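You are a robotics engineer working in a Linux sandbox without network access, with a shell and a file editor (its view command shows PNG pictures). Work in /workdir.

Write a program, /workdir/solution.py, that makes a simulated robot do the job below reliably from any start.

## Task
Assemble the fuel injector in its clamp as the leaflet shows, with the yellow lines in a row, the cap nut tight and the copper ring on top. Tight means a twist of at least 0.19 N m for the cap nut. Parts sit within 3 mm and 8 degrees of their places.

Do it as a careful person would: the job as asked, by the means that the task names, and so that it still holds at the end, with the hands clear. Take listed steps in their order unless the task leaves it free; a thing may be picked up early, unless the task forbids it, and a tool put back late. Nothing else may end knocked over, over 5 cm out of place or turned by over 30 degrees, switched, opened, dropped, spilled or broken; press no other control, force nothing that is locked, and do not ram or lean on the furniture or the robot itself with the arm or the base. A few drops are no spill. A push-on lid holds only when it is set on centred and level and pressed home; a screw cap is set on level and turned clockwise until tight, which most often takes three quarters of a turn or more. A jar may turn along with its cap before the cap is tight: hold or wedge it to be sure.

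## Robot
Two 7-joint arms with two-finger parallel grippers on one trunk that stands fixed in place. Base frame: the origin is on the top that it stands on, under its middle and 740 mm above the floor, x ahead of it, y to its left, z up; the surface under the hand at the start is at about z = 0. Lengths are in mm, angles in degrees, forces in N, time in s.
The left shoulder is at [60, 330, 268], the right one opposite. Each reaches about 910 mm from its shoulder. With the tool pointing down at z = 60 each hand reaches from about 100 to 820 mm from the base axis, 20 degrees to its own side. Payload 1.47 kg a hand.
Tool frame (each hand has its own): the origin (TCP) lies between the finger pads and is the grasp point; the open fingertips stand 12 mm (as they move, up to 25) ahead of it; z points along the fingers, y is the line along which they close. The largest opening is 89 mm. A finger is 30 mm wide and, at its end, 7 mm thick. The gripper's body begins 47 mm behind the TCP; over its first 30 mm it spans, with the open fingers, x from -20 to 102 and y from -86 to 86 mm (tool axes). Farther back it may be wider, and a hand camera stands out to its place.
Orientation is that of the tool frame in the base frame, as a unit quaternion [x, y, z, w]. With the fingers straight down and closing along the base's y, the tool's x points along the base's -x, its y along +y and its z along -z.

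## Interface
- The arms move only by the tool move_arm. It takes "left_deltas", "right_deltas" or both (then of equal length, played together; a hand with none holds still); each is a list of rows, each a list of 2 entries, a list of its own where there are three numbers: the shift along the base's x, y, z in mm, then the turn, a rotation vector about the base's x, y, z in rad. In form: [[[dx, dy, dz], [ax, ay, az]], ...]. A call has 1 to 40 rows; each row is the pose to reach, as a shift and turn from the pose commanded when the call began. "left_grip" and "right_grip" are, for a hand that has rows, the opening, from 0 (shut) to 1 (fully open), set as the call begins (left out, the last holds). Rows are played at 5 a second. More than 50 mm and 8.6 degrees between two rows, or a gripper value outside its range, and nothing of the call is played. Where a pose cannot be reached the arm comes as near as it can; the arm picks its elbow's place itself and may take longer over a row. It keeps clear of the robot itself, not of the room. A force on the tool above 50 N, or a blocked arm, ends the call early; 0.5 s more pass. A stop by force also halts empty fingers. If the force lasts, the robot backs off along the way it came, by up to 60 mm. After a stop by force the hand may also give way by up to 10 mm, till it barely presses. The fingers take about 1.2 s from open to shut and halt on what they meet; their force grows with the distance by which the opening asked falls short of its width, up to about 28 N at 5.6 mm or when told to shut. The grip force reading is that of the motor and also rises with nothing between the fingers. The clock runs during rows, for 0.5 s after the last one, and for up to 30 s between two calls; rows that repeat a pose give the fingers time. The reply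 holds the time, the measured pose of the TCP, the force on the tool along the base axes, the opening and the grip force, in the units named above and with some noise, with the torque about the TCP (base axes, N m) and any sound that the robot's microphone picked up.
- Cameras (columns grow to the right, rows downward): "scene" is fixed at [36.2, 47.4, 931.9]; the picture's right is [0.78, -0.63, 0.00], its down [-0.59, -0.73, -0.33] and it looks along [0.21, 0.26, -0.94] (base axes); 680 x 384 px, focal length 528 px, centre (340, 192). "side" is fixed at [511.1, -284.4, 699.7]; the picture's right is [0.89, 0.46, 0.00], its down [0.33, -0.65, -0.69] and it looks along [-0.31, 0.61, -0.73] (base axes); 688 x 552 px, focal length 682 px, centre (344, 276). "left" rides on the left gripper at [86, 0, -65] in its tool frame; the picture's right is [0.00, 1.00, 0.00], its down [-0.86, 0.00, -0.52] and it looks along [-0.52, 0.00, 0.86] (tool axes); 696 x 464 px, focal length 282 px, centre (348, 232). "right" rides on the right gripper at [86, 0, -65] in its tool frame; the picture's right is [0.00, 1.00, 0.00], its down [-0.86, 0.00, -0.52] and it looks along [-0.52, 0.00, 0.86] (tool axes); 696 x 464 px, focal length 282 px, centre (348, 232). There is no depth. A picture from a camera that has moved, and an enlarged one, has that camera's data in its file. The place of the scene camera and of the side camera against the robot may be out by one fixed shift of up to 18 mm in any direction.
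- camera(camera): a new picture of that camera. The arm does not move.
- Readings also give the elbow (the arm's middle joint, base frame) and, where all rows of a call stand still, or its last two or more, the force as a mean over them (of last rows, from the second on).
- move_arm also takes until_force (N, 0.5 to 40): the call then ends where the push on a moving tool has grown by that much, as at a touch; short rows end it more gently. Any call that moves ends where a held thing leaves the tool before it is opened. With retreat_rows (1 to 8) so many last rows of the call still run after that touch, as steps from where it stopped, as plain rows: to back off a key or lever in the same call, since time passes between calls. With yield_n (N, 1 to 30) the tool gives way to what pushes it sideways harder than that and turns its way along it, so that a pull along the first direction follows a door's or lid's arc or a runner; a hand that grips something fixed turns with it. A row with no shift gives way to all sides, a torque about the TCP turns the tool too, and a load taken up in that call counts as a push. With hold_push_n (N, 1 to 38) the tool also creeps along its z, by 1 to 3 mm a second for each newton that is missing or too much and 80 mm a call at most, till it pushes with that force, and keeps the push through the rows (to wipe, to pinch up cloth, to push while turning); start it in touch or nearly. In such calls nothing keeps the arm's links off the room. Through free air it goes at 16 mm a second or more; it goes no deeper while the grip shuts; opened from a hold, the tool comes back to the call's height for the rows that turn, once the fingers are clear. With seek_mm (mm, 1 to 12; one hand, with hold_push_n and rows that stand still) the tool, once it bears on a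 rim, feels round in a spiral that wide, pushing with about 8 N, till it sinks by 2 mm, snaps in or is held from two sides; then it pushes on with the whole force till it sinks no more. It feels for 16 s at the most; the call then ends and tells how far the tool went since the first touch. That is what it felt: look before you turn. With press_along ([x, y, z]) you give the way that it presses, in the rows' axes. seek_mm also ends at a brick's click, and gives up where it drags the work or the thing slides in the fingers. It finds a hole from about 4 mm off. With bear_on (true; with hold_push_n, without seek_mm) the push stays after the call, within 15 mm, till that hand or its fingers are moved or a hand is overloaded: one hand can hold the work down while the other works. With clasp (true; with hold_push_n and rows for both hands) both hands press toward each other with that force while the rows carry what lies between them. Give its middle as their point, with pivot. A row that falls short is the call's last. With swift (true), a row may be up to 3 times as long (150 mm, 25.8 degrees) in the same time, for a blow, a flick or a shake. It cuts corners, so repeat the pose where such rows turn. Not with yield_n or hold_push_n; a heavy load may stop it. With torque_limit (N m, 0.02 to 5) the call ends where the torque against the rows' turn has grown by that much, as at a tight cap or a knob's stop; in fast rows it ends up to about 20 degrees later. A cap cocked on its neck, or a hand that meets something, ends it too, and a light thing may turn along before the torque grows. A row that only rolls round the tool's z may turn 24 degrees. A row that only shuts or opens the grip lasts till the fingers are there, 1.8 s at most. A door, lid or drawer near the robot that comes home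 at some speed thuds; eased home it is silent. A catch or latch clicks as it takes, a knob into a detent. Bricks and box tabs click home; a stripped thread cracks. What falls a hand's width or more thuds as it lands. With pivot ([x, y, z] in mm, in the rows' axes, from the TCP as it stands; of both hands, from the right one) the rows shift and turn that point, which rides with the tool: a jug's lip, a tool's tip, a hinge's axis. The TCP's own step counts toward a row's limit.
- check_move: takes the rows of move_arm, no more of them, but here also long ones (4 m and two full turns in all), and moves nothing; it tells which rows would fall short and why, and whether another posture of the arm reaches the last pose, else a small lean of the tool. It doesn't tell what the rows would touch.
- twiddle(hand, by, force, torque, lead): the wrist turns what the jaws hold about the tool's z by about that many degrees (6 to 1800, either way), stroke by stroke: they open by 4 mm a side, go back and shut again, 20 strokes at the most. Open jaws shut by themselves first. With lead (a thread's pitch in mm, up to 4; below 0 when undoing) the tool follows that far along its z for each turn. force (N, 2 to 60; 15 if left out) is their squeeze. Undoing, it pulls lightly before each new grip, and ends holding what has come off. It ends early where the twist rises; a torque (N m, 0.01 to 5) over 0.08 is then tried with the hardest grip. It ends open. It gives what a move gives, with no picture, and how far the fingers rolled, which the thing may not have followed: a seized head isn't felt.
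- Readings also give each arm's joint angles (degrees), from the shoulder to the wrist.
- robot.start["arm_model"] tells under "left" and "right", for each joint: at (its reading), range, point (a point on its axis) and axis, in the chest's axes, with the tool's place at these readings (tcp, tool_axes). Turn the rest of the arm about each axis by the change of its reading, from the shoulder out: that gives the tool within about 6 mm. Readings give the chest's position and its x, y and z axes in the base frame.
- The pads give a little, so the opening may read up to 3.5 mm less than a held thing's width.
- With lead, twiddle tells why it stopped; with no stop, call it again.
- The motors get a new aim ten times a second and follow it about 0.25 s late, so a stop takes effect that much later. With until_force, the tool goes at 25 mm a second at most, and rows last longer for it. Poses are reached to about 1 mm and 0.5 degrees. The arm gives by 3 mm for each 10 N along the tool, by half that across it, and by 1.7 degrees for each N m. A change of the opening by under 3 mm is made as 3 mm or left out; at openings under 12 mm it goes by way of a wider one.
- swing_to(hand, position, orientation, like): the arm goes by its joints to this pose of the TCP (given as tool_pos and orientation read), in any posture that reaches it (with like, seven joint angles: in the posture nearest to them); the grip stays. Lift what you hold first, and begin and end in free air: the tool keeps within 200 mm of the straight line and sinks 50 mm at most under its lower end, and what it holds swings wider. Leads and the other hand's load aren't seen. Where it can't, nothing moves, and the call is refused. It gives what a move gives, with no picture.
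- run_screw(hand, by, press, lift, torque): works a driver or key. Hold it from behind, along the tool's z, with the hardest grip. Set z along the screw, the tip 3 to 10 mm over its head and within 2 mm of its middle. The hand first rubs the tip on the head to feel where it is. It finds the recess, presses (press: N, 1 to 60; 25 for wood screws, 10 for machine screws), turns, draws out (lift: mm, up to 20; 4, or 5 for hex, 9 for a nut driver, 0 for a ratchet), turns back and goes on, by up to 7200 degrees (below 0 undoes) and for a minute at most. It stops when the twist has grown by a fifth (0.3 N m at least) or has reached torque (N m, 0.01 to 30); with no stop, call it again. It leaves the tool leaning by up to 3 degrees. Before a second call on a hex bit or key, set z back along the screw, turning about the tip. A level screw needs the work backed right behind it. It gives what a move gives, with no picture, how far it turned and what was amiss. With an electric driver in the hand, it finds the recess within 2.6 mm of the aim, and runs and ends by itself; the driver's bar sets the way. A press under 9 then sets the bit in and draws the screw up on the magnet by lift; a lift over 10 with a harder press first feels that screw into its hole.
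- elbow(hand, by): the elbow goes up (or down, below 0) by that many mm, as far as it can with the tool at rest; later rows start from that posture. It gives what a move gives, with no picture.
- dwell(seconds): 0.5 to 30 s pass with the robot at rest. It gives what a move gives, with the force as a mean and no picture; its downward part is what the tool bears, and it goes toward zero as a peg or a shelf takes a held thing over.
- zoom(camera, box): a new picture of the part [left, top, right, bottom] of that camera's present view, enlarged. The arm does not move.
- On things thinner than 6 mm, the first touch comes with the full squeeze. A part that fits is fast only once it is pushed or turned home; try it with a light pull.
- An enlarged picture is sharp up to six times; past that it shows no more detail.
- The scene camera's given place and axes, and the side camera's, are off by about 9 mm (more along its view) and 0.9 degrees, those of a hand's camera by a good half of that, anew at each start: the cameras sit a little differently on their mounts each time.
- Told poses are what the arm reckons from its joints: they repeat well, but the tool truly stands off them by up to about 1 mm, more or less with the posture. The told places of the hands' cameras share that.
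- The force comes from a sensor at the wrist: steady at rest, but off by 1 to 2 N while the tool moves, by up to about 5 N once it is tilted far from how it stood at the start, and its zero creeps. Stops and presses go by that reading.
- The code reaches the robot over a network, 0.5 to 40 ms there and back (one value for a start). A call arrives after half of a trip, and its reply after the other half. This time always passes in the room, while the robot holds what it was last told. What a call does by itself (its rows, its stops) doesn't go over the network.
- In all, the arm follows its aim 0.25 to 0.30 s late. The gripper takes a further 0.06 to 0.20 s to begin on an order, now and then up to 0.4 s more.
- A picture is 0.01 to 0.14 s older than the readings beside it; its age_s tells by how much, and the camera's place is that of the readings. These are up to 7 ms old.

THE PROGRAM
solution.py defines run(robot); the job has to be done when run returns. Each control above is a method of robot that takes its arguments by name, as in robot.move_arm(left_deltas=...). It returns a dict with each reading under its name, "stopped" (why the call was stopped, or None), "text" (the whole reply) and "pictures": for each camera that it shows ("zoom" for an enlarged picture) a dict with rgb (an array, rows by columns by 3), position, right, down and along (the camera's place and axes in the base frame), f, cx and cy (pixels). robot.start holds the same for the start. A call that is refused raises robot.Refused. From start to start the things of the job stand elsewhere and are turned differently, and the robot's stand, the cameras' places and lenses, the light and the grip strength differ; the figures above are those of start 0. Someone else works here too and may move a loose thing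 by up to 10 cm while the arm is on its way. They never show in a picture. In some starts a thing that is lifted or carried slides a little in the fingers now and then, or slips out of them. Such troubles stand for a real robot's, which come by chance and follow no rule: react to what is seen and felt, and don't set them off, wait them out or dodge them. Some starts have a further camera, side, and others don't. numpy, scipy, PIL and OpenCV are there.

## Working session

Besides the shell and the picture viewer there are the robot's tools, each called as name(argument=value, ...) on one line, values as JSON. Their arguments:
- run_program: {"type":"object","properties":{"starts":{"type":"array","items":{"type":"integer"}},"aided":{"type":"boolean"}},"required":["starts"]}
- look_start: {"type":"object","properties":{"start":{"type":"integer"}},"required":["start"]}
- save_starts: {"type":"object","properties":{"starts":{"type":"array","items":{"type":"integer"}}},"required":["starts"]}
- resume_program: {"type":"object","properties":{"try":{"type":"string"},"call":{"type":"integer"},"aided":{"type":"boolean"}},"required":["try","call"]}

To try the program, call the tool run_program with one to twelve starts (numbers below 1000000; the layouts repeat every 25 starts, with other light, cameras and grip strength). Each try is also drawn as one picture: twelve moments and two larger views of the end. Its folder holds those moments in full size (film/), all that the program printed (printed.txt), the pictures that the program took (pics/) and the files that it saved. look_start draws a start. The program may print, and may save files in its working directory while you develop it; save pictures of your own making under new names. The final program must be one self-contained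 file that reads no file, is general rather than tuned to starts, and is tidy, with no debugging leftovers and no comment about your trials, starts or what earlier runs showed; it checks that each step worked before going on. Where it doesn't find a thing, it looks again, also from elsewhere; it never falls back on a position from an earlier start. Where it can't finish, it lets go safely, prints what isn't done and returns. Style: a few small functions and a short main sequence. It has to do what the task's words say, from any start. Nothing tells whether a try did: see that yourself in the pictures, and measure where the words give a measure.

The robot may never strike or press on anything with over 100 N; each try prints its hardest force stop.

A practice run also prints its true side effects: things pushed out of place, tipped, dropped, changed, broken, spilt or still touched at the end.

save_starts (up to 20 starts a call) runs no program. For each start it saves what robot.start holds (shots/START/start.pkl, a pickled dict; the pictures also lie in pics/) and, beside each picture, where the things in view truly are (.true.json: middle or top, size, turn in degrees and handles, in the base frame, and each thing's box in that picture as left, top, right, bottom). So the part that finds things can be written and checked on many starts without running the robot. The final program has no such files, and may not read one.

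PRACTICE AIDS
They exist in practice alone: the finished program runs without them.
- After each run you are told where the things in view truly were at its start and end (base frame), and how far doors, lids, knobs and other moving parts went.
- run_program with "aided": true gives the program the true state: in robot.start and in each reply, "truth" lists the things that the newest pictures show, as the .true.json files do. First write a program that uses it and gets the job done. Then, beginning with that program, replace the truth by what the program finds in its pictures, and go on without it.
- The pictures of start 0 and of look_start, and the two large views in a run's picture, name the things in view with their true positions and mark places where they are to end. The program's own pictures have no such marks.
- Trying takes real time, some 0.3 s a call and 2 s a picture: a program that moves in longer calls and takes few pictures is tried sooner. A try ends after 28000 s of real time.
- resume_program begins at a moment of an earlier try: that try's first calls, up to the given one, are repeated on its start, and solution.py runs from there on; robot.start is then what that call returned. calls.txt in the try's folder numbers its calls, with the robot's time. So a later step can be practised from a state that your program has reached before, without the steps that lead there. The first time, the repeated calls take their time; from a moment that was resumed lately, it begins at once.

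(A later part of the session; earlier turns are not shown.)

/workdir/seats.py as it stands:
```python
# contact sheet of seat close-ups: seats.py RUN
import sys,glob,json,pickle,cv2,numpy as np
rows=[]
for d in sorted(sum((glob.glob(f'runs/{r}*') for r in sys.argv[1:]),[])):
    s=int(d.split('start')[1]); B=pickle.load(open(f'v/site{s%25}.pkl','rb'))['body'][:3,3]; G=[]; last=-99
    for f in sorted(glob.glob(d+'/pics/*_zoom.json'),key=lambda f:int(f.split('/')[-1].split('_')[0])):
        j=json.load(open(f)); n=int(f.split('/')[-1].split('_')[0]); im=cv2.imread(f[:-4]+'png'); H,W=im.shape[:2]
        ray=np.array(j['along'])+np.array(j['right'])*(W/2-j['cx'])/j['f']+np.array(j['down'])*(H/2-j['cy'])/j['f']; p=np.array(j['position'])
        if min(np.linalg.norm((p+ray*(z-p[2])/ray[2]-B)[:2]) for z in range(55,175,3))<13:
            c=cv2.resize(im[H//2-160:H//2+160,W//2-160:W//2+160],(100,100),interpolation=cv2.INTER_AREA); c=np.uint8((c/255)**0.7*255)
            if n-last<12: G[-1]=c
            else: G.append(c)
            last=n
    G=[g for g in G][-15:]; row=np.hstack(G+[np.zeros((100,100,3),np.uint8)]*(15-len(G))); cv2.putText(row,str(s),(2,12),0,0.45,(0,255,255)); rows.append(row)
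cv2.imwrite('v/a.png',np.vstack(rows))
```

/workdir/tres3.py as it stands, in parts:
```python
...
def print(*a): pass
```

View /workdir/v/a.png

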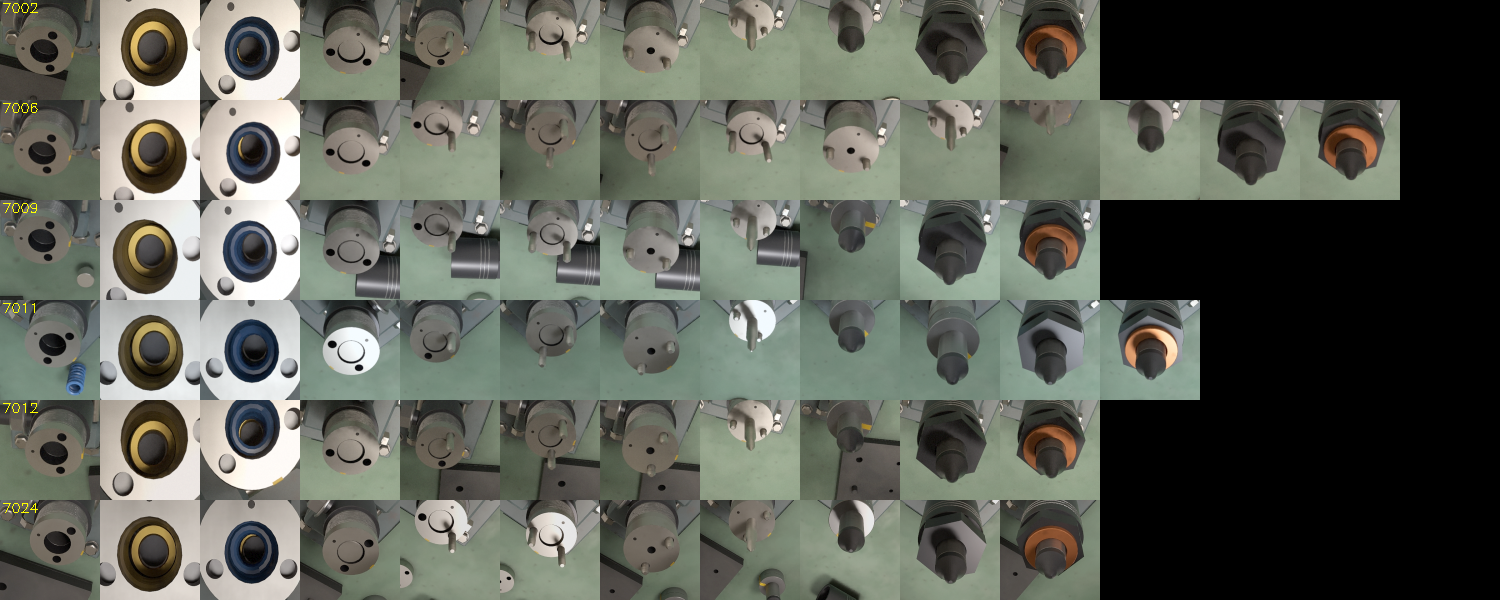

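run_program(starts=[7014,7015,7017,7018,7020,7021])

```text
start 7014: the program ran to its end; ended at 643 s after 449 calls; force stops 0; side effects: none; picture: runs/078_start7014/film.png
truly, at the start (base frame, mm): spacer sleeve middle [399.0, 160.0, 7.0], turned 16.0 degrees; spring middle [390.0, 200.0, 16.0], turned -169.0 degrees; thrust piece middle [326.0, 319.0, 20.0], turned 161.0 degrees; dowel pin middle [291.0, 478.0, 19.0], turned -133.0 degrees; dowel pin middle [257.0, 441.0, 19.0], turned -133.0 degrees; stop disc middle [209.0, 316.0, 6.0], turned -38.0 degrees; nozzle needle middle [325.0, 514.0, 31.0], turned -133.0 degrees; nozzle middle [417.0, 365.0, 30.0], turned 170.0 degrees; copper ring middle [377.0, 89.0, 18.0], turned -115.0 degrees; cap nut middle [295.0, 131.0, 22.0], turned -152.0 degrees; ring peg middle [377.0, 89.0, 11.0], turned -115.0 degrees; parts holder middle [312.0, 459.0, 14.0], turned -133.0 degrees; injector leaflet middle [614.0, 285.0, 133.0], turned -99.0 degrees; valve bonnet middle [285.0, -149.0, 23.0], turned -101.0 degrees; corroded disc middle [386.0, -209.0, 37.0], turned -101.0 degrees
truly, at the end (base frame, mm): spacer sleeve middle [341.0, 258.0, 51.0], turned 47.0 degrees; spring middle [341.0, 258.0, 73.0], turned -162.0 degrees; thrust piece middle [341.0, 258.0, 90.0], turned 58.0 degrees; dowel pin middle [339.0, 270.0, 105.0], turned -174.0 degrees; dowel pin middle [334.0, 247.0, 105.0], turned -179.0 degrees; stop disc middle [341.0, 258.0, 106.0], turned -101.0 degrees; nozzle needle middle [341.0, 258.0, 127.0], turned -176.0 degrees; nozzle middle [341.0, 258.0, 142.0], turned -102.0 degrees; copper ring middle [340.0, 258.0, 144.0], turned -96.0 degrees; cap nut middle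 [341.0, 258.0, 112.0], turned -121.0 degrees; ring peg middle [377.0, 89.0, 11.0], turned -115.0 degrees; injector leaflet middle [614.0, 285.0, 133.0], turned -99.0 degrees; parts holder middle [312.0, 459.0, 14.0], turned -133.0 degrees; valve leaflet middle [497.0, -504.0, 133.0], turned -101.0 degrees; new disc middle [250.0, -280.0, 37.0], turned -101.0 degrees; corroded disc middle [386.0, -209.0, 37.0], turned -101.0 degrees
The injector is assembled and its cap nut is tight.

start 7015: the program ran to its end; ended at 701 s after 465 calls; force stops 0; side effects: none; picture: runs/078_start7015/film.png
truly, at the start (base frame, mm): spacer sleeve middle [415.0, 521.0, 7.0], turned 171.0 degrees; spring middle [307.0, 500.0, 16.0], turned 15.0 degrees; thrust piece middle [473.0, 137.0, 10.0], turned 91.0 degrees; dowel pin middle [447.0, 458.0, 19.0], turned -96.0 degrees; dowel pin middle [442.0, 408.0, 19.0], turned -96.0 degrees; stop disc middle [215.0, 338.0, 6.0], turned -161.0 degrees; nozzle needle middle [452.0, 507.0, 31.0], turned -96.0 degrees; nozzle middle [218.0, 239.0, 30.0], turned 109.0 degrees; copper ring middle [311.0, 130.0, 18.0], turned -76.0 degrees; cap nut middle [446.0, 201.0, 22.0], turned -167.0 degrees; ring peg middle [311.0, 130.0, 11.0], turned -76.0 degrees; valve bonnet middle [343.0, -149.0, 23.0], turned -97.0 degrees; injector leaflet middle [630.0, 206.0, 133.0], turned -92.0 degrees; corroded disc middle [447.0, -202.0, 37.0], turned -97.0 degrees; parts holder middle [475.0, 455.0, 14.0], turned -96.0 degrees; new disc middle [317.0, -282.0, 37.0], turned -97.0 degrees
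truly, at the end (base frame, mm): spacer sleeve middle [371.0, 260.0, 51.0], turned 174.0 degrees; thrust piece middle [372.0, 260.0, 90.0], turned 123.0 degrees; dowel pin middle [369.0, 273.0, 105.0], turned -117.0 degrees; dowel pin middle [366.0, 249.0, 105.0], turned -117.0 degrees; stop disc middle [372.0, 261.0, 106.0], turned -98.0 degrees; nozzle needle middle [371.0, 261.0, 127.0], turned -130.0 degrees; nozzle middle [372.0, 261.0, 142.0], turned -96.0 degrees; copper ring middle [372.0, 261.0, 144.0], turned -38.0 degrees; cap nut middle [372.0, 260.0, 112.0], turned -154.0 degrees; ring peg middle [312.0, 130.0, 11.0], turned -76.0 degrees; injector leaflet middle [630.0, 206.0, 133.0], turned -92.0 degrees; parts holder middle [475.0, 455.0, 14.0], turned -96.0 degrees; new disc middle [317.0, -282.0, 37.0], turned -97.0 degrees; valve leaflet middle [578.0, -490.0, 133.0], turned -97.0 degrees; corroded disc middle [447.0, -202.0, 37.0], turned -97.0 degrees; valve bonnet middle [343.0, -149.0, 23.0], turned -97.0 degrees
The injector is assembled and its cap nut is tight.

start 7017: the program ran to its end; ended at 653 s after 447 calls; force stops 0; side effects: none; picture: runs/078_start7017/film.png
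truly, at the start (base frame, mm): spacer sleeve middle [471.0, 514.0, 7.0], turned 8.0 degrees; spring middle [307.0, 562.0, 16.0], turned 143.0 degrees; thrust piece middle [225.0, 349.0, 10.0], turned -143.0 degrees; dowel pin middle [345.0, 423.0, 19.0], turned -100.0 degrees; dowel pin middle [337.0, 374.0, 19.0], turned -100.0 degrees; stop disc middle [482.0, 303.0, 6.0], turned -51.0 degrees; nozzle needle middle [354.0, 472.0, 31.0], turned -100.0 degrees; nozzle middle [248.0, 292.0, 30.0], turned -70.0 degrees; copper ring middle [361.0, 128.0, 18.0], turned -91.0 degrees; cap nut middle [464.0, 129.0, 22.0], turned -46.0 degrees; parts holder middle [373.0, 418.0, 14.0], turned -100.0 degrees; ring peg middle [361.0, 128.0, 11.0], turned -91.0 degrees; valve bonnet middle [342.0, -155.0, 23.0], turned -94.0 degrees; corroded disc middle [449.0, -202.0, 37.0], turned -94.0 degrees; injector leaflet middle [634.0, 241.0, 133.0], turned -93.0 degrees
truly, at the end (base frame, mm): spacer sleeve middle [351.0, 256.0, 51.0], turned -90.0 degrees; thrust piece middle [351.0, 256.0, 90.0], turned -167.0 degrees; stop disc middle [351.0, 256.0, 106.0], turned -94.0 degrees; nozzle needle middle [351.0, 256.0, 127.0], turned -147.0 degrees; nozzle middle [351.0, 255.0, 142.0], turned -94.0 degrees; copper ring middle [351.0, 255.0, 144.0], turned -79.0 degrees; cap nut middle [351.0, 256.0, 112.0], turned -98.0 degrees; ring peg middle [361.0, 128.0, 11.0], turned -91.0 degrees; parts holder middle [373.0, 418.0, 14.0], turned -100.0 degrees; injector leaflet middle [634.0, 241.0, 133.0], turned -93.0 degrees; new disc middle [323.0, -289.0, 37.0], turned -94.0 degrees; valve leaflet middle [594.0, -483.0, 133.0], turned -94.0 degrees; corroded disc middle [449.0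, -202.0, 37.0], turned -94.0 degrees; valve bonnet middle [342.0, -155.0, 23.0], turned -94.0 degrees; scrap tray middle [306.0, -668.0, 15.0], turned -94.0 degrees
The injector is assembled and its cap nut is tight.

start 7018: the program ran to its end; ended at 626 s after 431 calls; force stops 0; side effects: none; picture: runs/078_start7018/film.png
truly, at the start (base frame, mm): spacer sleeve middle [373.0, 284.0, 7.0], turned 57.0 degrees; spring middle [419.0, 454.0, 16.0], turned 28.0 degrees; thrust piece middle [423.0, 164.0, 10.0], turned 11.0 degrees; dowel pin middle [193.0, 510.0, 19.0], turned -116.0 degrees; dowel pin middle [171.0, 465.0, 19.0], turned -116.0 degrees; stop disc middle [435.0, 313.0, 6.0], turned -19.0 degrees; nozzle needle middle [215.0, 555.0, 31.0], turned -116.0 degrees; nozzle middle [195.0, 355.0, 30.0], turned -6.0 degrees; copper ring middle [238.0, 161.0, 18.0], turned -109.0 degrees; cap nut middle [191.0, 246.0, 22.0], turned 60.0 degrees; valve bonnet middle [287.0, -82.0, 23.0], turned -95.0 degrees; ring peg middle [238.0, 161.0, 11.0], turned -109.0 degrees; corroded disc middle [393.0, -131.0, 37.0], turned -95.0 degrees; injector leaflet middle [575.0, 215.0, 133.0], turned -93.0 degrees; parts holder middle [218.0, 498.0, 14.0], turned -116.0 degrees; new disc middle [265.0, -215.0, 37.0], turned -95.0 degrees
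truly, at the end (base frame, mm): spacer sleeve middle [303.0, 329.0, 51.0], turned 86.0 degrees; spring middle [303.0, 329.0, 73.0], turned -14.0 degrees; thrust piece middle [303.0, 329.0, 90.0], turned 52.0 degrees; stop disc middle [304.0, 328.0, 106.0], turned -95.0 degrees; nozzle needle middle [303.0, 328.0, 127.0], turned 179.0 degrees; nozzle middle [303.0, 328.0, 142.0], turned -94.0 degrees; copper ring middle [303.0, 329.0, 144.0], turned -69.0 degrees; cap nut middle [303.0, 328.0, 112.0], turned 168.0 degrees; ring peg middle [238.0, 161.0, 11.0], turned -109.0 degrees; parts holder middle [218.0, 498.0, 14.0], turned -116.0 degrees; valve leaflet middle [532.0, -415.0, 133.0], turned -95.0 degrees; injector leaflet middle [575.0, 215.0, 133.0], turned -93.0 degrees; new disc middle [265.0, -215.0, 37.0], turned -95.0 degrees; scrap tray middle [242.0, -595.0, 15.0], turned -95.0 degrees; corroded disc middle [393.0, -131.0, 37.0], turned -95.0 degrees
The injector is assembled and its cap nut is tight.

start 7020: the program ran to its end; ended at 737 s after 523 calls; force stops 0; side effects: none; picture: runs/078_start7020/film.png
truly, at the start (base frame, mm): spacer sleeve middle [383.0, 472.0, 23.0], turned -16.0 degrees; spring middle [199.0, 597.0, 16.0], turned -90.0 degrees; thrust piece middle [211.0, 368.0, 10.0], turned -64.0 degrees; dowel pin middle [305.0, 541.0, 19.0], turned -83.0 degrees; dowel pin middle [311.0, 491.0, 19.0], turned -83.0 degrees; stop disc middle [208.0, 295.0, 6.0], turned 122.0 degrees; nozzle needle middle [300.0, 590.0, 31.0], turned -83.0 degrees; nozzle middle [326.0, 163.0, 30.0], turned -70.0 degrees; copper ring middle [225.0, 223.0, 18.0], turned -108.0 degrees; cap nut middle [391.0, 407.0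, 22.0], turned -118.0 degrees; injector leaflet middle [562.0, 249.0, 133.0], turned -93.0 degrees; valve bonnet middle [317.0, -75.0, 23.0], turned -91.0 degrees; corroded disc middle [426.0, -117.0, 37.0], turned -91.0 degrees; ring peg middle [225.0, 223.0, 11.0], turned -108.0 degrees; parts holder middle [333.0, 544.0, 14.0], turned -83.0 degrees
truly, at the end (base frame, mm): thrust piece middle [303.0, 335.0, 90.0], turned -80.0 degrees; dowel pin middle [299.0, 347.0, 105.0], turned -129.0 degrees; dowel pin middle [299.0, 323.0, 105.0], turned -114.0 degrees; stop disc middle [303.0, 335.0, 106.0], turned -91.0 degrees; nozzle needle middle [303.0, 335.0, 127.0], turned -128.0 degrees; nozzle middle [303.0, 335.0, 142.0], turned -90.0 degrees; copper ring middle [303.0, 335.0, 144.0], turned -77.0 degrees; cap nut middle [303.0, 335.0, 112.0], turned -98.0 degrees; ring peg middle [225.0, 223.0, 11.0], turned -108.0 degrees; injector leaflet middle [562.0, 249.0, 133.0], turned -93.0 degrees; parts holder middle [333.0, 544.0, 14.0], turned -83.0 degrees; valve leaflet middle [586.0, -389.0, 133.0], turned -91.0 degrees; new disc middle [305.0, -210.0, 37.0], turned -91.0 degrees; scrap tray middle [309.0, -590.0, 15.0], turned -91.0 degrees
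The injector is assembled and its cap nut is tight.

start 7021: the program ran to its end; ended at 1108 s after 711 calls; force stops 0; side effects: none; picture: runs/078_start7021/film.png
truly, at the start (base frame, mm): spacer sleeve middle [192.0, 543.0, 7.0], turned 160.0 degrees; spring middle [177.0, 278.0, 16.0], turned 56.0 degrees; thrust piece middle [359.0, 269.0, 10.0], turned -99.0 degrees; dowel pin middle [304.0, 523.0, 19.0], turned -104.0 degrees; dowel pin middle [291.0, 475.0, 19.0], turned -104.0 degrees; stop disc middle [135.0, 158.0, 6.0], turned 76.0 degrees; nozzle needle middle [316.0, 571.0, 31.0], turned -104.0 degrees; nozzle middle [244.0, 211.0, 30.0], turned -66.0 degrees; copper ring middle [317.0, 194.0, 18.0], turned -104.0 degrees; cap nut middle [132.0, 86.0, 22.0], turned -72.0 degrees; valve bonnet middle [296.0, -68.0, 23.0], turned -92.0 degrees; corroded disc middle [405.0, -111.0, 37.0], turned -92.0 degrees; ring peg middle [317.0, 194.0, 11.0], turned -104.0 degrees; injector leaflet middle [538.0, 310.0, 133.0], turned -92.0 degrees; new disc middle [282.0, -203.0, 37.0], turned -92.0 degrees
truly, at the end (base frame, mm): spring middle [289.0, 342.0, 73.0], turned 72.0 degrees; thrust piece middle [289.0, 343.0, 90.0], turned -73.0 degrees; dowel pin middle [286.0, 355.0, 105.0], turned -152.0 degrees; dowel pin middle [285.0, 331.0, 105.0], turned -105.0 degrees; stop disc middle [290.0, 343.0, 106.0], turned -92.0 degrees; nozzle needle middle [290.0, 343.0, 127.0], turned -153.0 degrees; nozzle middle [290.0, 343.0, 142.0], turned -93.0 degrees; copper ring middle [289.0, 343.0, 144.0], turned -77.0 degrees; cap nut middle [289.0, 342.0, 112.0], turned -141.0 degrees; ring peg middle [317.0, 194.0, 11.0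], turned -104.0 degrees; injector leaflet middle [538.0, 310.0, 133.0], turned -92.0 degrees; parts holder middle [331.0, 516.0, 14.0], turned -104.0 degrees; valve leaflet middle [560.0, -387.0, 133.0], turned -92.0 degrees; new disc middle [282.0, -203.0, 37.0], turned -92.0 degrees; scrap tray middle [280.0, -583.0, 15.0], turned -92.0 degrees; corroded disc middle [405.0, -111.0, 37.0], turned -92.0 degrees
The nozzle: it slipped out of the fingers.
The nozzle: it would not go in.
The cap nut: it would not go in.
The injector is assembled and its cap nut is tight.
```

```bash
cd /workdir; python seats.py 078
```

```text
(no output)
```

View /workdir/v/a.png

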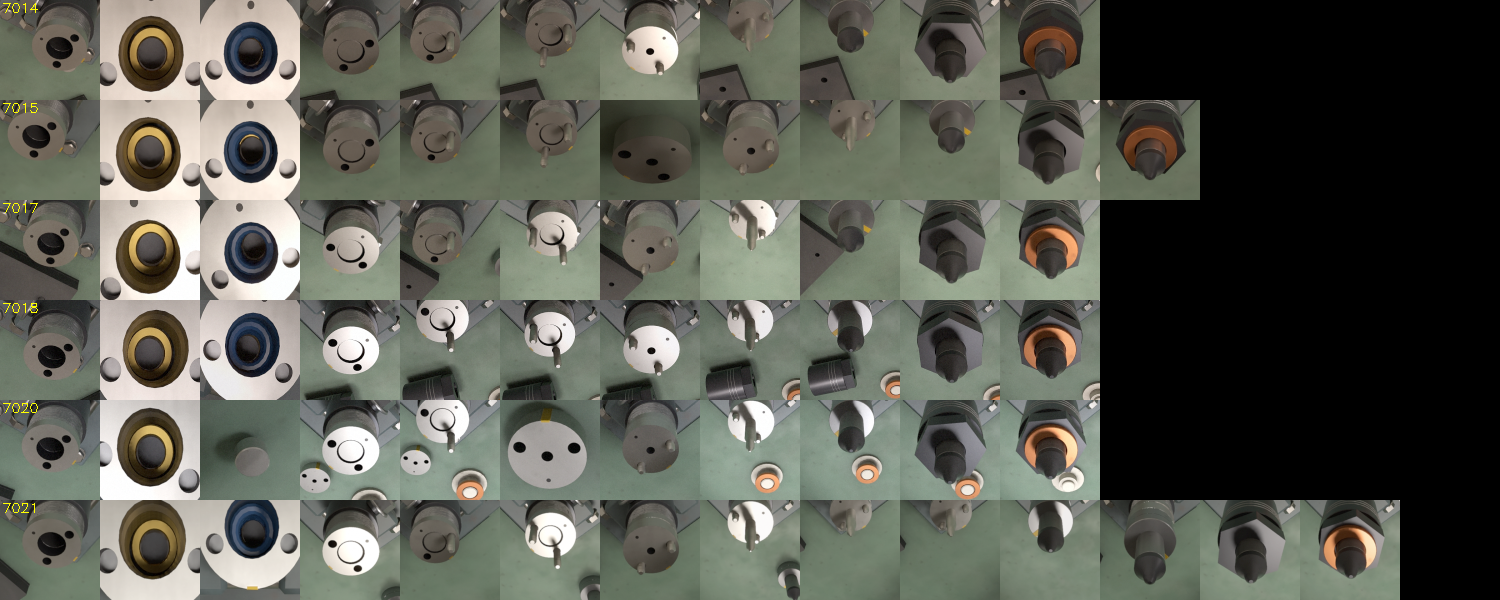

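run_program(starts=[7022,7023,7003,7007,7013,7019])

```text
start 7022: the program ran to its end; ended at 664 s after 450 calls; force stops 0; side effects: none; picture: runs/079_start7022/film.png
truly, at the start (base frame, mm): spacer sleeve middle [363.0, 455.0, 7.0], turned -161.0 degrees; spring middle [176.0, 433.0, 16.0], turned 6.0 degrees; thrust piece middle [344.0, 586.0, 10.0], turned 33.0 degrees; dowel pin middle [274.0, 451.0, 19.0], turned -92.0 degrees; dowel pin middle [273.0, 401.0, 19.0], turned -92.0 degrees; stop disc middle [296.0, 180.0, 6.0], turned 63.0 degrees; nozzle needle middle [276.0, 501.0, 31.0], turned -92.0 degrees; nozzle middle [410.0, 31.0, 30.0], turned 146.0 degrees; copper ring middle [379.0, 193.0, 18.0], turned -115.0 degrees; cap nut middle [191.0, 270.0, 22.0], turned 128.0 degrees; corroded disc middle [468.0, -145.0, 37.0], turned -84.0 degrees; valve bonnet middle [355.0, -117.0, 23.0], turned -84.0 degrees; ring peg middle [379.0, 193.0, 11.0], turned -115.0 degrees; injector leaflet middle [543.0, 308.0, 133.0], turned -79.0 degrees; new disc middle [359.0, -252.0, 37.0], turned -84.0 degrees
truly, at the end (base frame, mm): spacer sleeve middle [291.0, 289.0, 51.0], turned -168.0 degrees; spring middle [292.0, 289.0, 73.0], turned -40.0 degrees; thrust piece middle [292.0, 289.0, 90.0], turned -20.0 degrees; dowel pin middle [286.0, 300.0, 105.0], turned -116.0 degrees; dowel pin middle [289.0, 276.0, 105.0], turned -98.0 degrees; stop disc middle [292.0, 288.0, 106.0], turned -84.0 degrees; nozzle needle middle [292.0, 288.0, 127.0], turned -147.0 degrees; nozzle middle [292.0, 288.0, 142.0], turned -84.0 degrees; copper ring middle [292.0, 289.0, 144.0], turned -93.0 degrees; cap nut middle [292.0, 289.0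, 112.0], turned -130.0 degrees; ring peg middle [379.0, 193.0, 11.0], turned -115.0 degrees; injector leaflet middle [543.0, 308.0, 133.0], turned -79.0 degrees; parts holder middle [302.0, 450.0, 14.0], turned -92.0 degrees; new disc middle [359.0, -252.0, 37.0], turned -84.0 degrees; scrap tray middle [409.0, -629.0, 15.0], turned -84.0 degrees; valve leaflet middle [659.0, -397.0, 133.0], turned -84.0 degrees
The injector is assembled and its cap nut is tight.

start 7023: the program ran to its end; ended at 668 s after 451 calls; force stops 0; side effects: none; picture: runs/079_start7023/film.png
truly, at the start (base frame, mm): spacer sleeve middle [128.0, 544.0, 7.0], turned 2.0 degrees; spring middle [249.0, 181.0, 16.0], turned 19.0 degrees; thrust piece middle [367.0, 510.0, 10.0], turned 32.0 degrees; dowel pin middle [201.0, 466.0, 19.0], turned -87.0 degrees; dowel pin middle [203.0, 417.0, 19.0], turned -87.0 degrees; stop disc middle [366.0, 156.0, 6.0], turned -86.0 degrees; nozzle needle middle [198.0, 516.0, 31.0], turned -87.0 degrees; nozzle middle [360.0, 408.0, 30.0], turned 43.0 degrees; copper ring middle [172.0, 146.0, 18.0], turned -50.0 degrees; cap nut middle [197.0, 273.0, 22.0], turned -9.0 degrees; corroded disc middle [460.0, -122.0, 37.0], turned -82.0 degrees; valve bonnet middle [345.0, -97.0, 23.0], turned -82.0 degrees; new disc middle [354.0, -233.0, 37.0], turned -82.0 degrees; ring peg middle [172.0, 146.0, 11.0], turned -50.0 degrees
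truly, at the end (base frame, mm): spring middle [270.0, 306.0, 73.0], turned 72.0 degrees; thrust piece middle [270.0, 306.0, 90.0], turned -36.0 degrees; dowel pin middle [264.0, 317.0, 105.0], turned -101.0 degrees; dowel pin middle [267.0, 293.0, 106.0], turned -110.0 degrees; stop disc middle [270.0, 306.0, 106.0], turned -82.0 degrees; nozzle needle middle [269.0, 306.0, 127.0], turned -154.0 degrees; nozzle middle [270.0, 306.0, 142.0], turned -82.0 degrees; copper ring middle [269.0, 306.0, 144.0], turned 5.0 degrees; cap nut middle [270.0, 306.0, 112.0], turned -99.0 degrees; parts holder middle [229.0, 468.0, 14.0], turned -87.0 degrees; ring peg middle [172.0, 146.0, 11.0], turned -50.0 degrees; injector leaflet middle [523.0, 419.0, 133.0], turned -82.0 degrees; new disc middle [354.0, -233.0, 37.0], turned -82.0 degrees; scrap tray middle [416.0, -608.0, 15.0], turned -82.0 degrees; valve leaflet middle [659.0, -367.0, 133.0], turned -82.0 degrees
The injector is assembled and its cap nut is tight.

start 7003: the program ran to its end; ended at 865 s after 544 calls; force stops 0; side effects: none; picture: runs/079_start7003/film.png
truly, at the start (base frame, mm): spacer sleeve middle [160.0, 461.0, 7.0], turned 106.0 degrees; spring middle [301.0, 700.0, 8.0], turned 112.0 degrees; thrust piece middle [286.0, 409.0, 10.0], turned -94.0 degrees; stop disc middle [52.0, 523.0, 6.0], turned -162.0 degrees; nozzle needle middle [211.0, 654.0, 31.0], turned -80.0 degrees; nozzle middle [24.0, 418.0, 30.0], turned 137.0 degrees; copper ring middle [173.0, 135.0, 18.0], turned -83.0 degrees; cap nut middle [294.0, 241.0, 22.0], turned -154.0 degrees; corroded disc middle [366.0, -47.0, 37.0], turned -86.0 degrees; valve bonnet middle [254.0, -14.0,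 23.0], turned -86.0 degrees; ring peg middle [173.0, 135.0, 11.0], turned -83.0 degrees; injector leaflet middle [458.0, 435.0, 133.0], turned -87.0 degrees; parts holder middle [248.0, 610.0, 14.0], turned -80.0 degrees; new disc middle [252.0, -149.0, 37.0], turned -86.0 degrees
truly, at the end (base frame, mm): spacer sleeve middle [209.0, 394.0, 51.0], turned 17.0 degrees; spring middle [209.0, 394.0, 73.0], turned -143.0 degrees; thrust piece middle [209.0, 394.0, 90.0], turned 37.0 degrees; stop disc middle [208.0, 394.0, 106.0], turned -86.0 degrees; nozzle needle middle [208.0, 394.0, 127.0], turned -122.0 degrees; nozzle middle [209.0, 394.0, 142.0], turned -84.0 degrees; copper ring middle [209.0, 394.0, 144.0], turned -3.0 degrees; cap nut middle [208.0, 394.0, 112.0], turned -19.0 degrees; injector leaflet middle [458.0, 435.0, 133.0], turned -87.0 degrees; parts holder middle [248.0, 610.0, 14.0], turned -80.0 degrees; valve leaflet middle [546.0, -306.0, 133.0], turned -86.0 degrees; scrap tray middle [286.0, -528.0, 15.0], turned -86.0 degrees; ring peg middle [173.0, 135.0, 11.0], turned -83.0 degrees; new disc middle [252.0, -149.0, 37.0], turned -86.0 degrees
The thrust piece: it is no longer where it was.
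The injector is assembled and its cap nut is tight.

start 7007: the program ran to its end; ended at 693 s after 490 calls; force stops 0; side effects: none; picture: runs/079_start7007/film.png
truly, at the start (base frame, mm): spacer sleeve middle [269.0, 526.0, 8.0], turned -75.0 degrees; spring middle [127.0, 520.0, 16.0], turned -101.0 degrees; thrust piece middle [255.0, 651.0, 10.0], turned -27.0 degrees; dowel pin middle [173.0, 533.0, 19.0], turned -76.0 degrees; dowel pin middle [185.0, 484.0, 19.0], turned -76.0 degrees; stop disc middle [165.0, 254.0, 6.0], turned 133.0 degrees; nozzle needle middle [161.0, 581.0, 31.0], turned -76.0 degrees; nozzle middle [322.0, 470.0, 30.0], turned 84.0 degrees; copper ring middle [95.0, 223.0, 18.0], turned -42.0 degrees; cap nut middle [430.0, 200.0, 22.0], turned -20.0 degrees; valve bonnet middle [359.0, -24.0, 23.0], turned -76.0 degrees; corroded disc middle [475.0, -37.0, 37.0], turned -76.0 degrees; new disc middle [381.0, -158.0, 37.0], turned -76.0 degrees; parts holder middle [201.0, 539.0, 14.0], turned -76.0 degrees
truly, at the end (base frame, mm): spring middle [242.0, 369.0, 73.0], turned -124.0 degrees; thrust piece middle [242.0, 369.0, 90.0], turned -70.0 degrees; dowel pin middle [235.0, 380.0, 105.0], turned -123.0 degrees; dowel pin middle [241.0, 356.0, 105.0], turned -107.0 degrees; stop disc middle [242.0, 369.0, 106.0], turned -76.0 degrees; nozzle needle middle [242.0, 369.0, 127.0], turned -137.0 degrees; nozzle middle [242.0, 369.0, 142.0], turned -76.0 degrees; copper ring middle [241.0, 370.0, 144.0], turned 47.0 degrees; cap nut middle [242.0, 369.0, 112.0], turned -76.0 degrees; parts holder middle [201.0, 539.0, 14.0], turned -76.0 degrees; injector leaflet middle [461.0, 537.0, 133.0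], turned -73.0 degrees; ring peg middle [95.0, 223.0, 11.0], turned -42.0 degrees; scrap tray middle [481.0, -525.0, 15.0], turned -76.0 degrees; new disc middle [381.0, -158.0, 37.0], turned -76.0 degrees
The injector is assembled and its cap nut is tight.

start 7013: the program ran to its end; ended at 1026 s after 687 calls; force stops 0; side effects: none; picture: runs/079_start7013/film.png
truly, at the start (base frame, mm): spacer sleeve middle [474.0, 467.0, 23.0], turned 30.0 degrees; spring middle [501.0, 422.0, 16.0], turned -168.0 degrees; thrust piece middle [373.0, 132.0, 10.0], turned -76.0 degrees; dowel pin middle [417.0, 465.0, 19.0], turned -106.0 degrees; dowel pin middle [403.0, 417.0, 19.0], turned -106.0 degrees; stop disc middle [254.0, 259.0, 6.0], turned 176.0 degrees; nozzle needle middle [431.0, 513.0, 31.0], turned -106.0 degrees; nozzle middle [190.0, 332.0, 30.0], turned 77.0 degrees; copper ring middle [172.0, 161.0, 18.0], turned -66.0 degrees; cap nut middle [254.0, 147.0, 22.0], turned 17.0 degrees; parts holder middle [444.0, 457.0, 14.0], turned -106.0 degrees; injector leaflet middle [621.0, 224.0, 133.0], turned -103.0 degrees; valve bonnet middle [280.0, -152.0, 23.0], turned -103.0 degrees; ring peg middle [172.0, 161.0, 11.0], turned -66.0 degrees; corroded disc middle [378.0, -216.0, 37.0], turned -103.0 degrees
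truly, at the end (base frame, mm): spacer sleeve middle [350.0, 253.0, 51.0], turned -32.0 degrees; spring middle [351.0, 252.0, 73.0], turned -163.0 degrees; thrust piece middle [351.0, 252.0, 90.0], turned -123.0 degrees; dowel pin middle [350.0, 265.0, 105.0], turned -134.0 degrees; dowel pin middle [344.0, 241.0, 105.0], turned -134.0 degrees; stop disc middle [351.0, 252.0, 106.0], turned -103.0 degrees; nozzle needle middle [351.0, 252.0, 127.0], turned -149.0 degrees; nozzle middle [351.0, 252.0, 142.0], turned -105.0 degrees; copper ring middle [351.0, 252.0, 144.0], turned -20.0 degrees; cap nut middle [350.0, 252.0, 112.0], turned 17.0 degrees; injector leaflet middle [621.0, 224.0, 133.0], turned -103.0 degrees; valve leaflet middle [478.0, -515.0, 133.0], turned -103.0 degrees; ring peg middle [172.0, 161.0, 11.0], turned -66.0 degrees; parts holder middle [444.0, 457.0, 14.0], turned -106.0 degrees; new disc middle [240.0, -282.0, 37.0], turned -103.0 degrees; corroded disc middle [378.0, -216.0, 37.0], turned -103.0 degrees
The thrust piece: it is no longer where it was.
The stop disc: it would not go in.
The injector is assembled and its cap nut is tight.

start 7019: the program ran to its end; ended at 629 s after 435 calls; force stops 0; side effects: none; picture: runs/079_start7019/film.png
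truly, at the start (base frame, mm): spacer sleeve middle [416.0, 442.0, 7.0], turned -83.0 degrees; spring middle [176.0, 543.0, 16.0], turned -42.0 degrees; thrust piece middle [213.0, 154.0, 10.0], turned -123.0 degrees; dowel pin middle [288.0, 504.0, 19.0], turned -110.0 degrees; dowel pin middle [271.0, 457.0, 19.0], turned -110.0 degrees; stop disc middle [338.0, 204.0, 6.0], turned 158.0 degrees; nozzle needle middle [305.0, 551.0, 31.0], turned -110.0 degrees; nozzle middle [288.0, 146.0, 30.0], turned 76.0 degrees; copper ring middle [245.0, 59.0, 18.0], turned -67.0 degrees; cap nut middle [171.0, 382.0, 22.0], turned 129.0 degrees; ring peg middle [245.0, 59.0, 11.0], turned -67.0 degrees; valve bonnet middle [283.0, -96.0, 23.0], turned -94.0 degrees; corroded disc middle [390.0, -142.0, 37.0], turned -94.0 degrees; injector leaflet middle [556.0, 288.0, 133.0], turned -91.0 degrees; new disc middle [265.0, -230.0, 37.0], turned -94.0 degrees
truly, at the end (base frame, mm): spacer sleeve middle [288.0, 315.0, 51.0], turned -151.0 degrees; spring middle [288.0, 314.0, 73.0], turned -120.0 degrees; thrust piece middle [289.0, 314.0, 90.0], turned -88.0 degrees; dowel pin middle [285.0, 327.0, 105.0], turned -144.0 degrees; dowel pin middle [284.0, 303.0, 105.0], turned -146.0 degrees; stop disc middle [289.0, 315.0, 106.0], turned -94.0 degrees; nozzle needle middle [289.0, 315.0, 127.0], turned -156.0 degrees; nozzle middle [289.0, 315.0, 142.0], turned -94.0 degrees; copper ring middle [289.0, 315.0, 144.0], turned -10.0 degrees; cap nut middle [289.0, 315.0, 112.0], turned 25.0 degrees; parts holder middle [314.0, 495.0, 14.0], turned -110.0 degrees; injector leaflet middle [556.0, 288.0, 133.0], turned -91.0 degrees; valve leaflet middle [537.0, -422.0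, 133.0], turned -94.0 degrees; ring peg middle [245.0, 59.0, 11.0], turned -67.0 degrees; new disc middle [265.0, -230.0, 37.0], turned -94.0 degrees; scrap tray middle [251.0, -610.0, 15.0], turned -94.0 degrees
The injector is assembled and its cap nut is tight.
```

```bash
cd /workdir; python seats.py 079 && cp v/a.png v/b.png && sed 's/range(55,175,3))<13/range(55,175,3))<9/; s/n-last<12/n-last<3/; s/\[-15:\]/[3:18]/' seats.py > seats2.py && python seats2.py 078_start7020 && python - <<'E'
import cv2,numpy as np
cv2.imwrite('v/c.png',np.vstack([cv2.imread('v/a.png'),cv2.imread('v/b.png')]))
E
for d in runs/077* runs/078* runs/079*; do cmp -s solution.py $d/solution.py || echo "differs $d"; done; cmp solution.py final7.py && echo "solution = final7"; grep -n -E "say\(|keep\(|DEV|open\(|pickle|truth" solution.py; python -c "import solution; print('imports')"; cat runs/07[789]*/printed.txt | sort | uniq -c
```

```text
solution = final7
imports
      2 The cap nut: it would not go in.
     18 The injector is assembled and its cap nut is tight.
      2 The nozzle: it slipped out of the fingers.
      1 The nozzle: it would not go in.
      2 The stop disc: it would not go in.
      2 The thrust piece: it is no longer where it was.
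```

View /workdir/v/c.png

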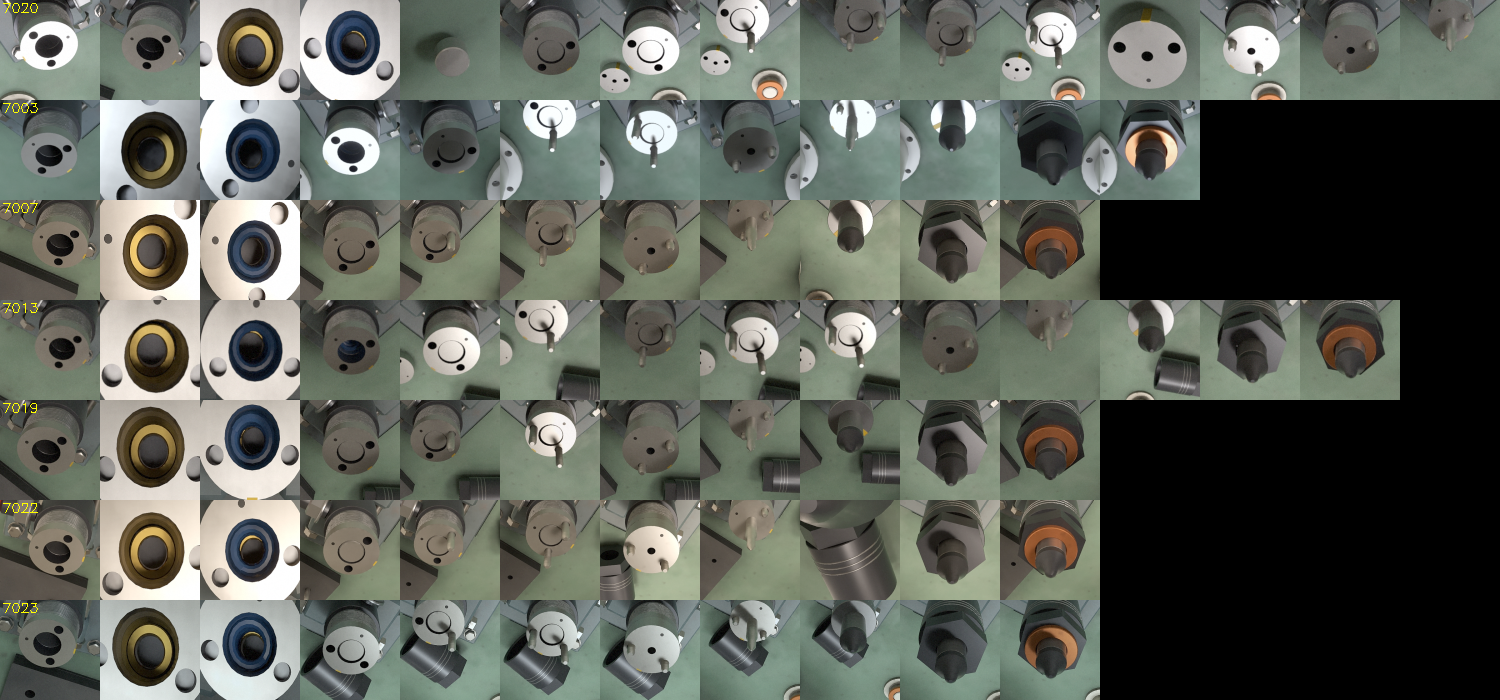

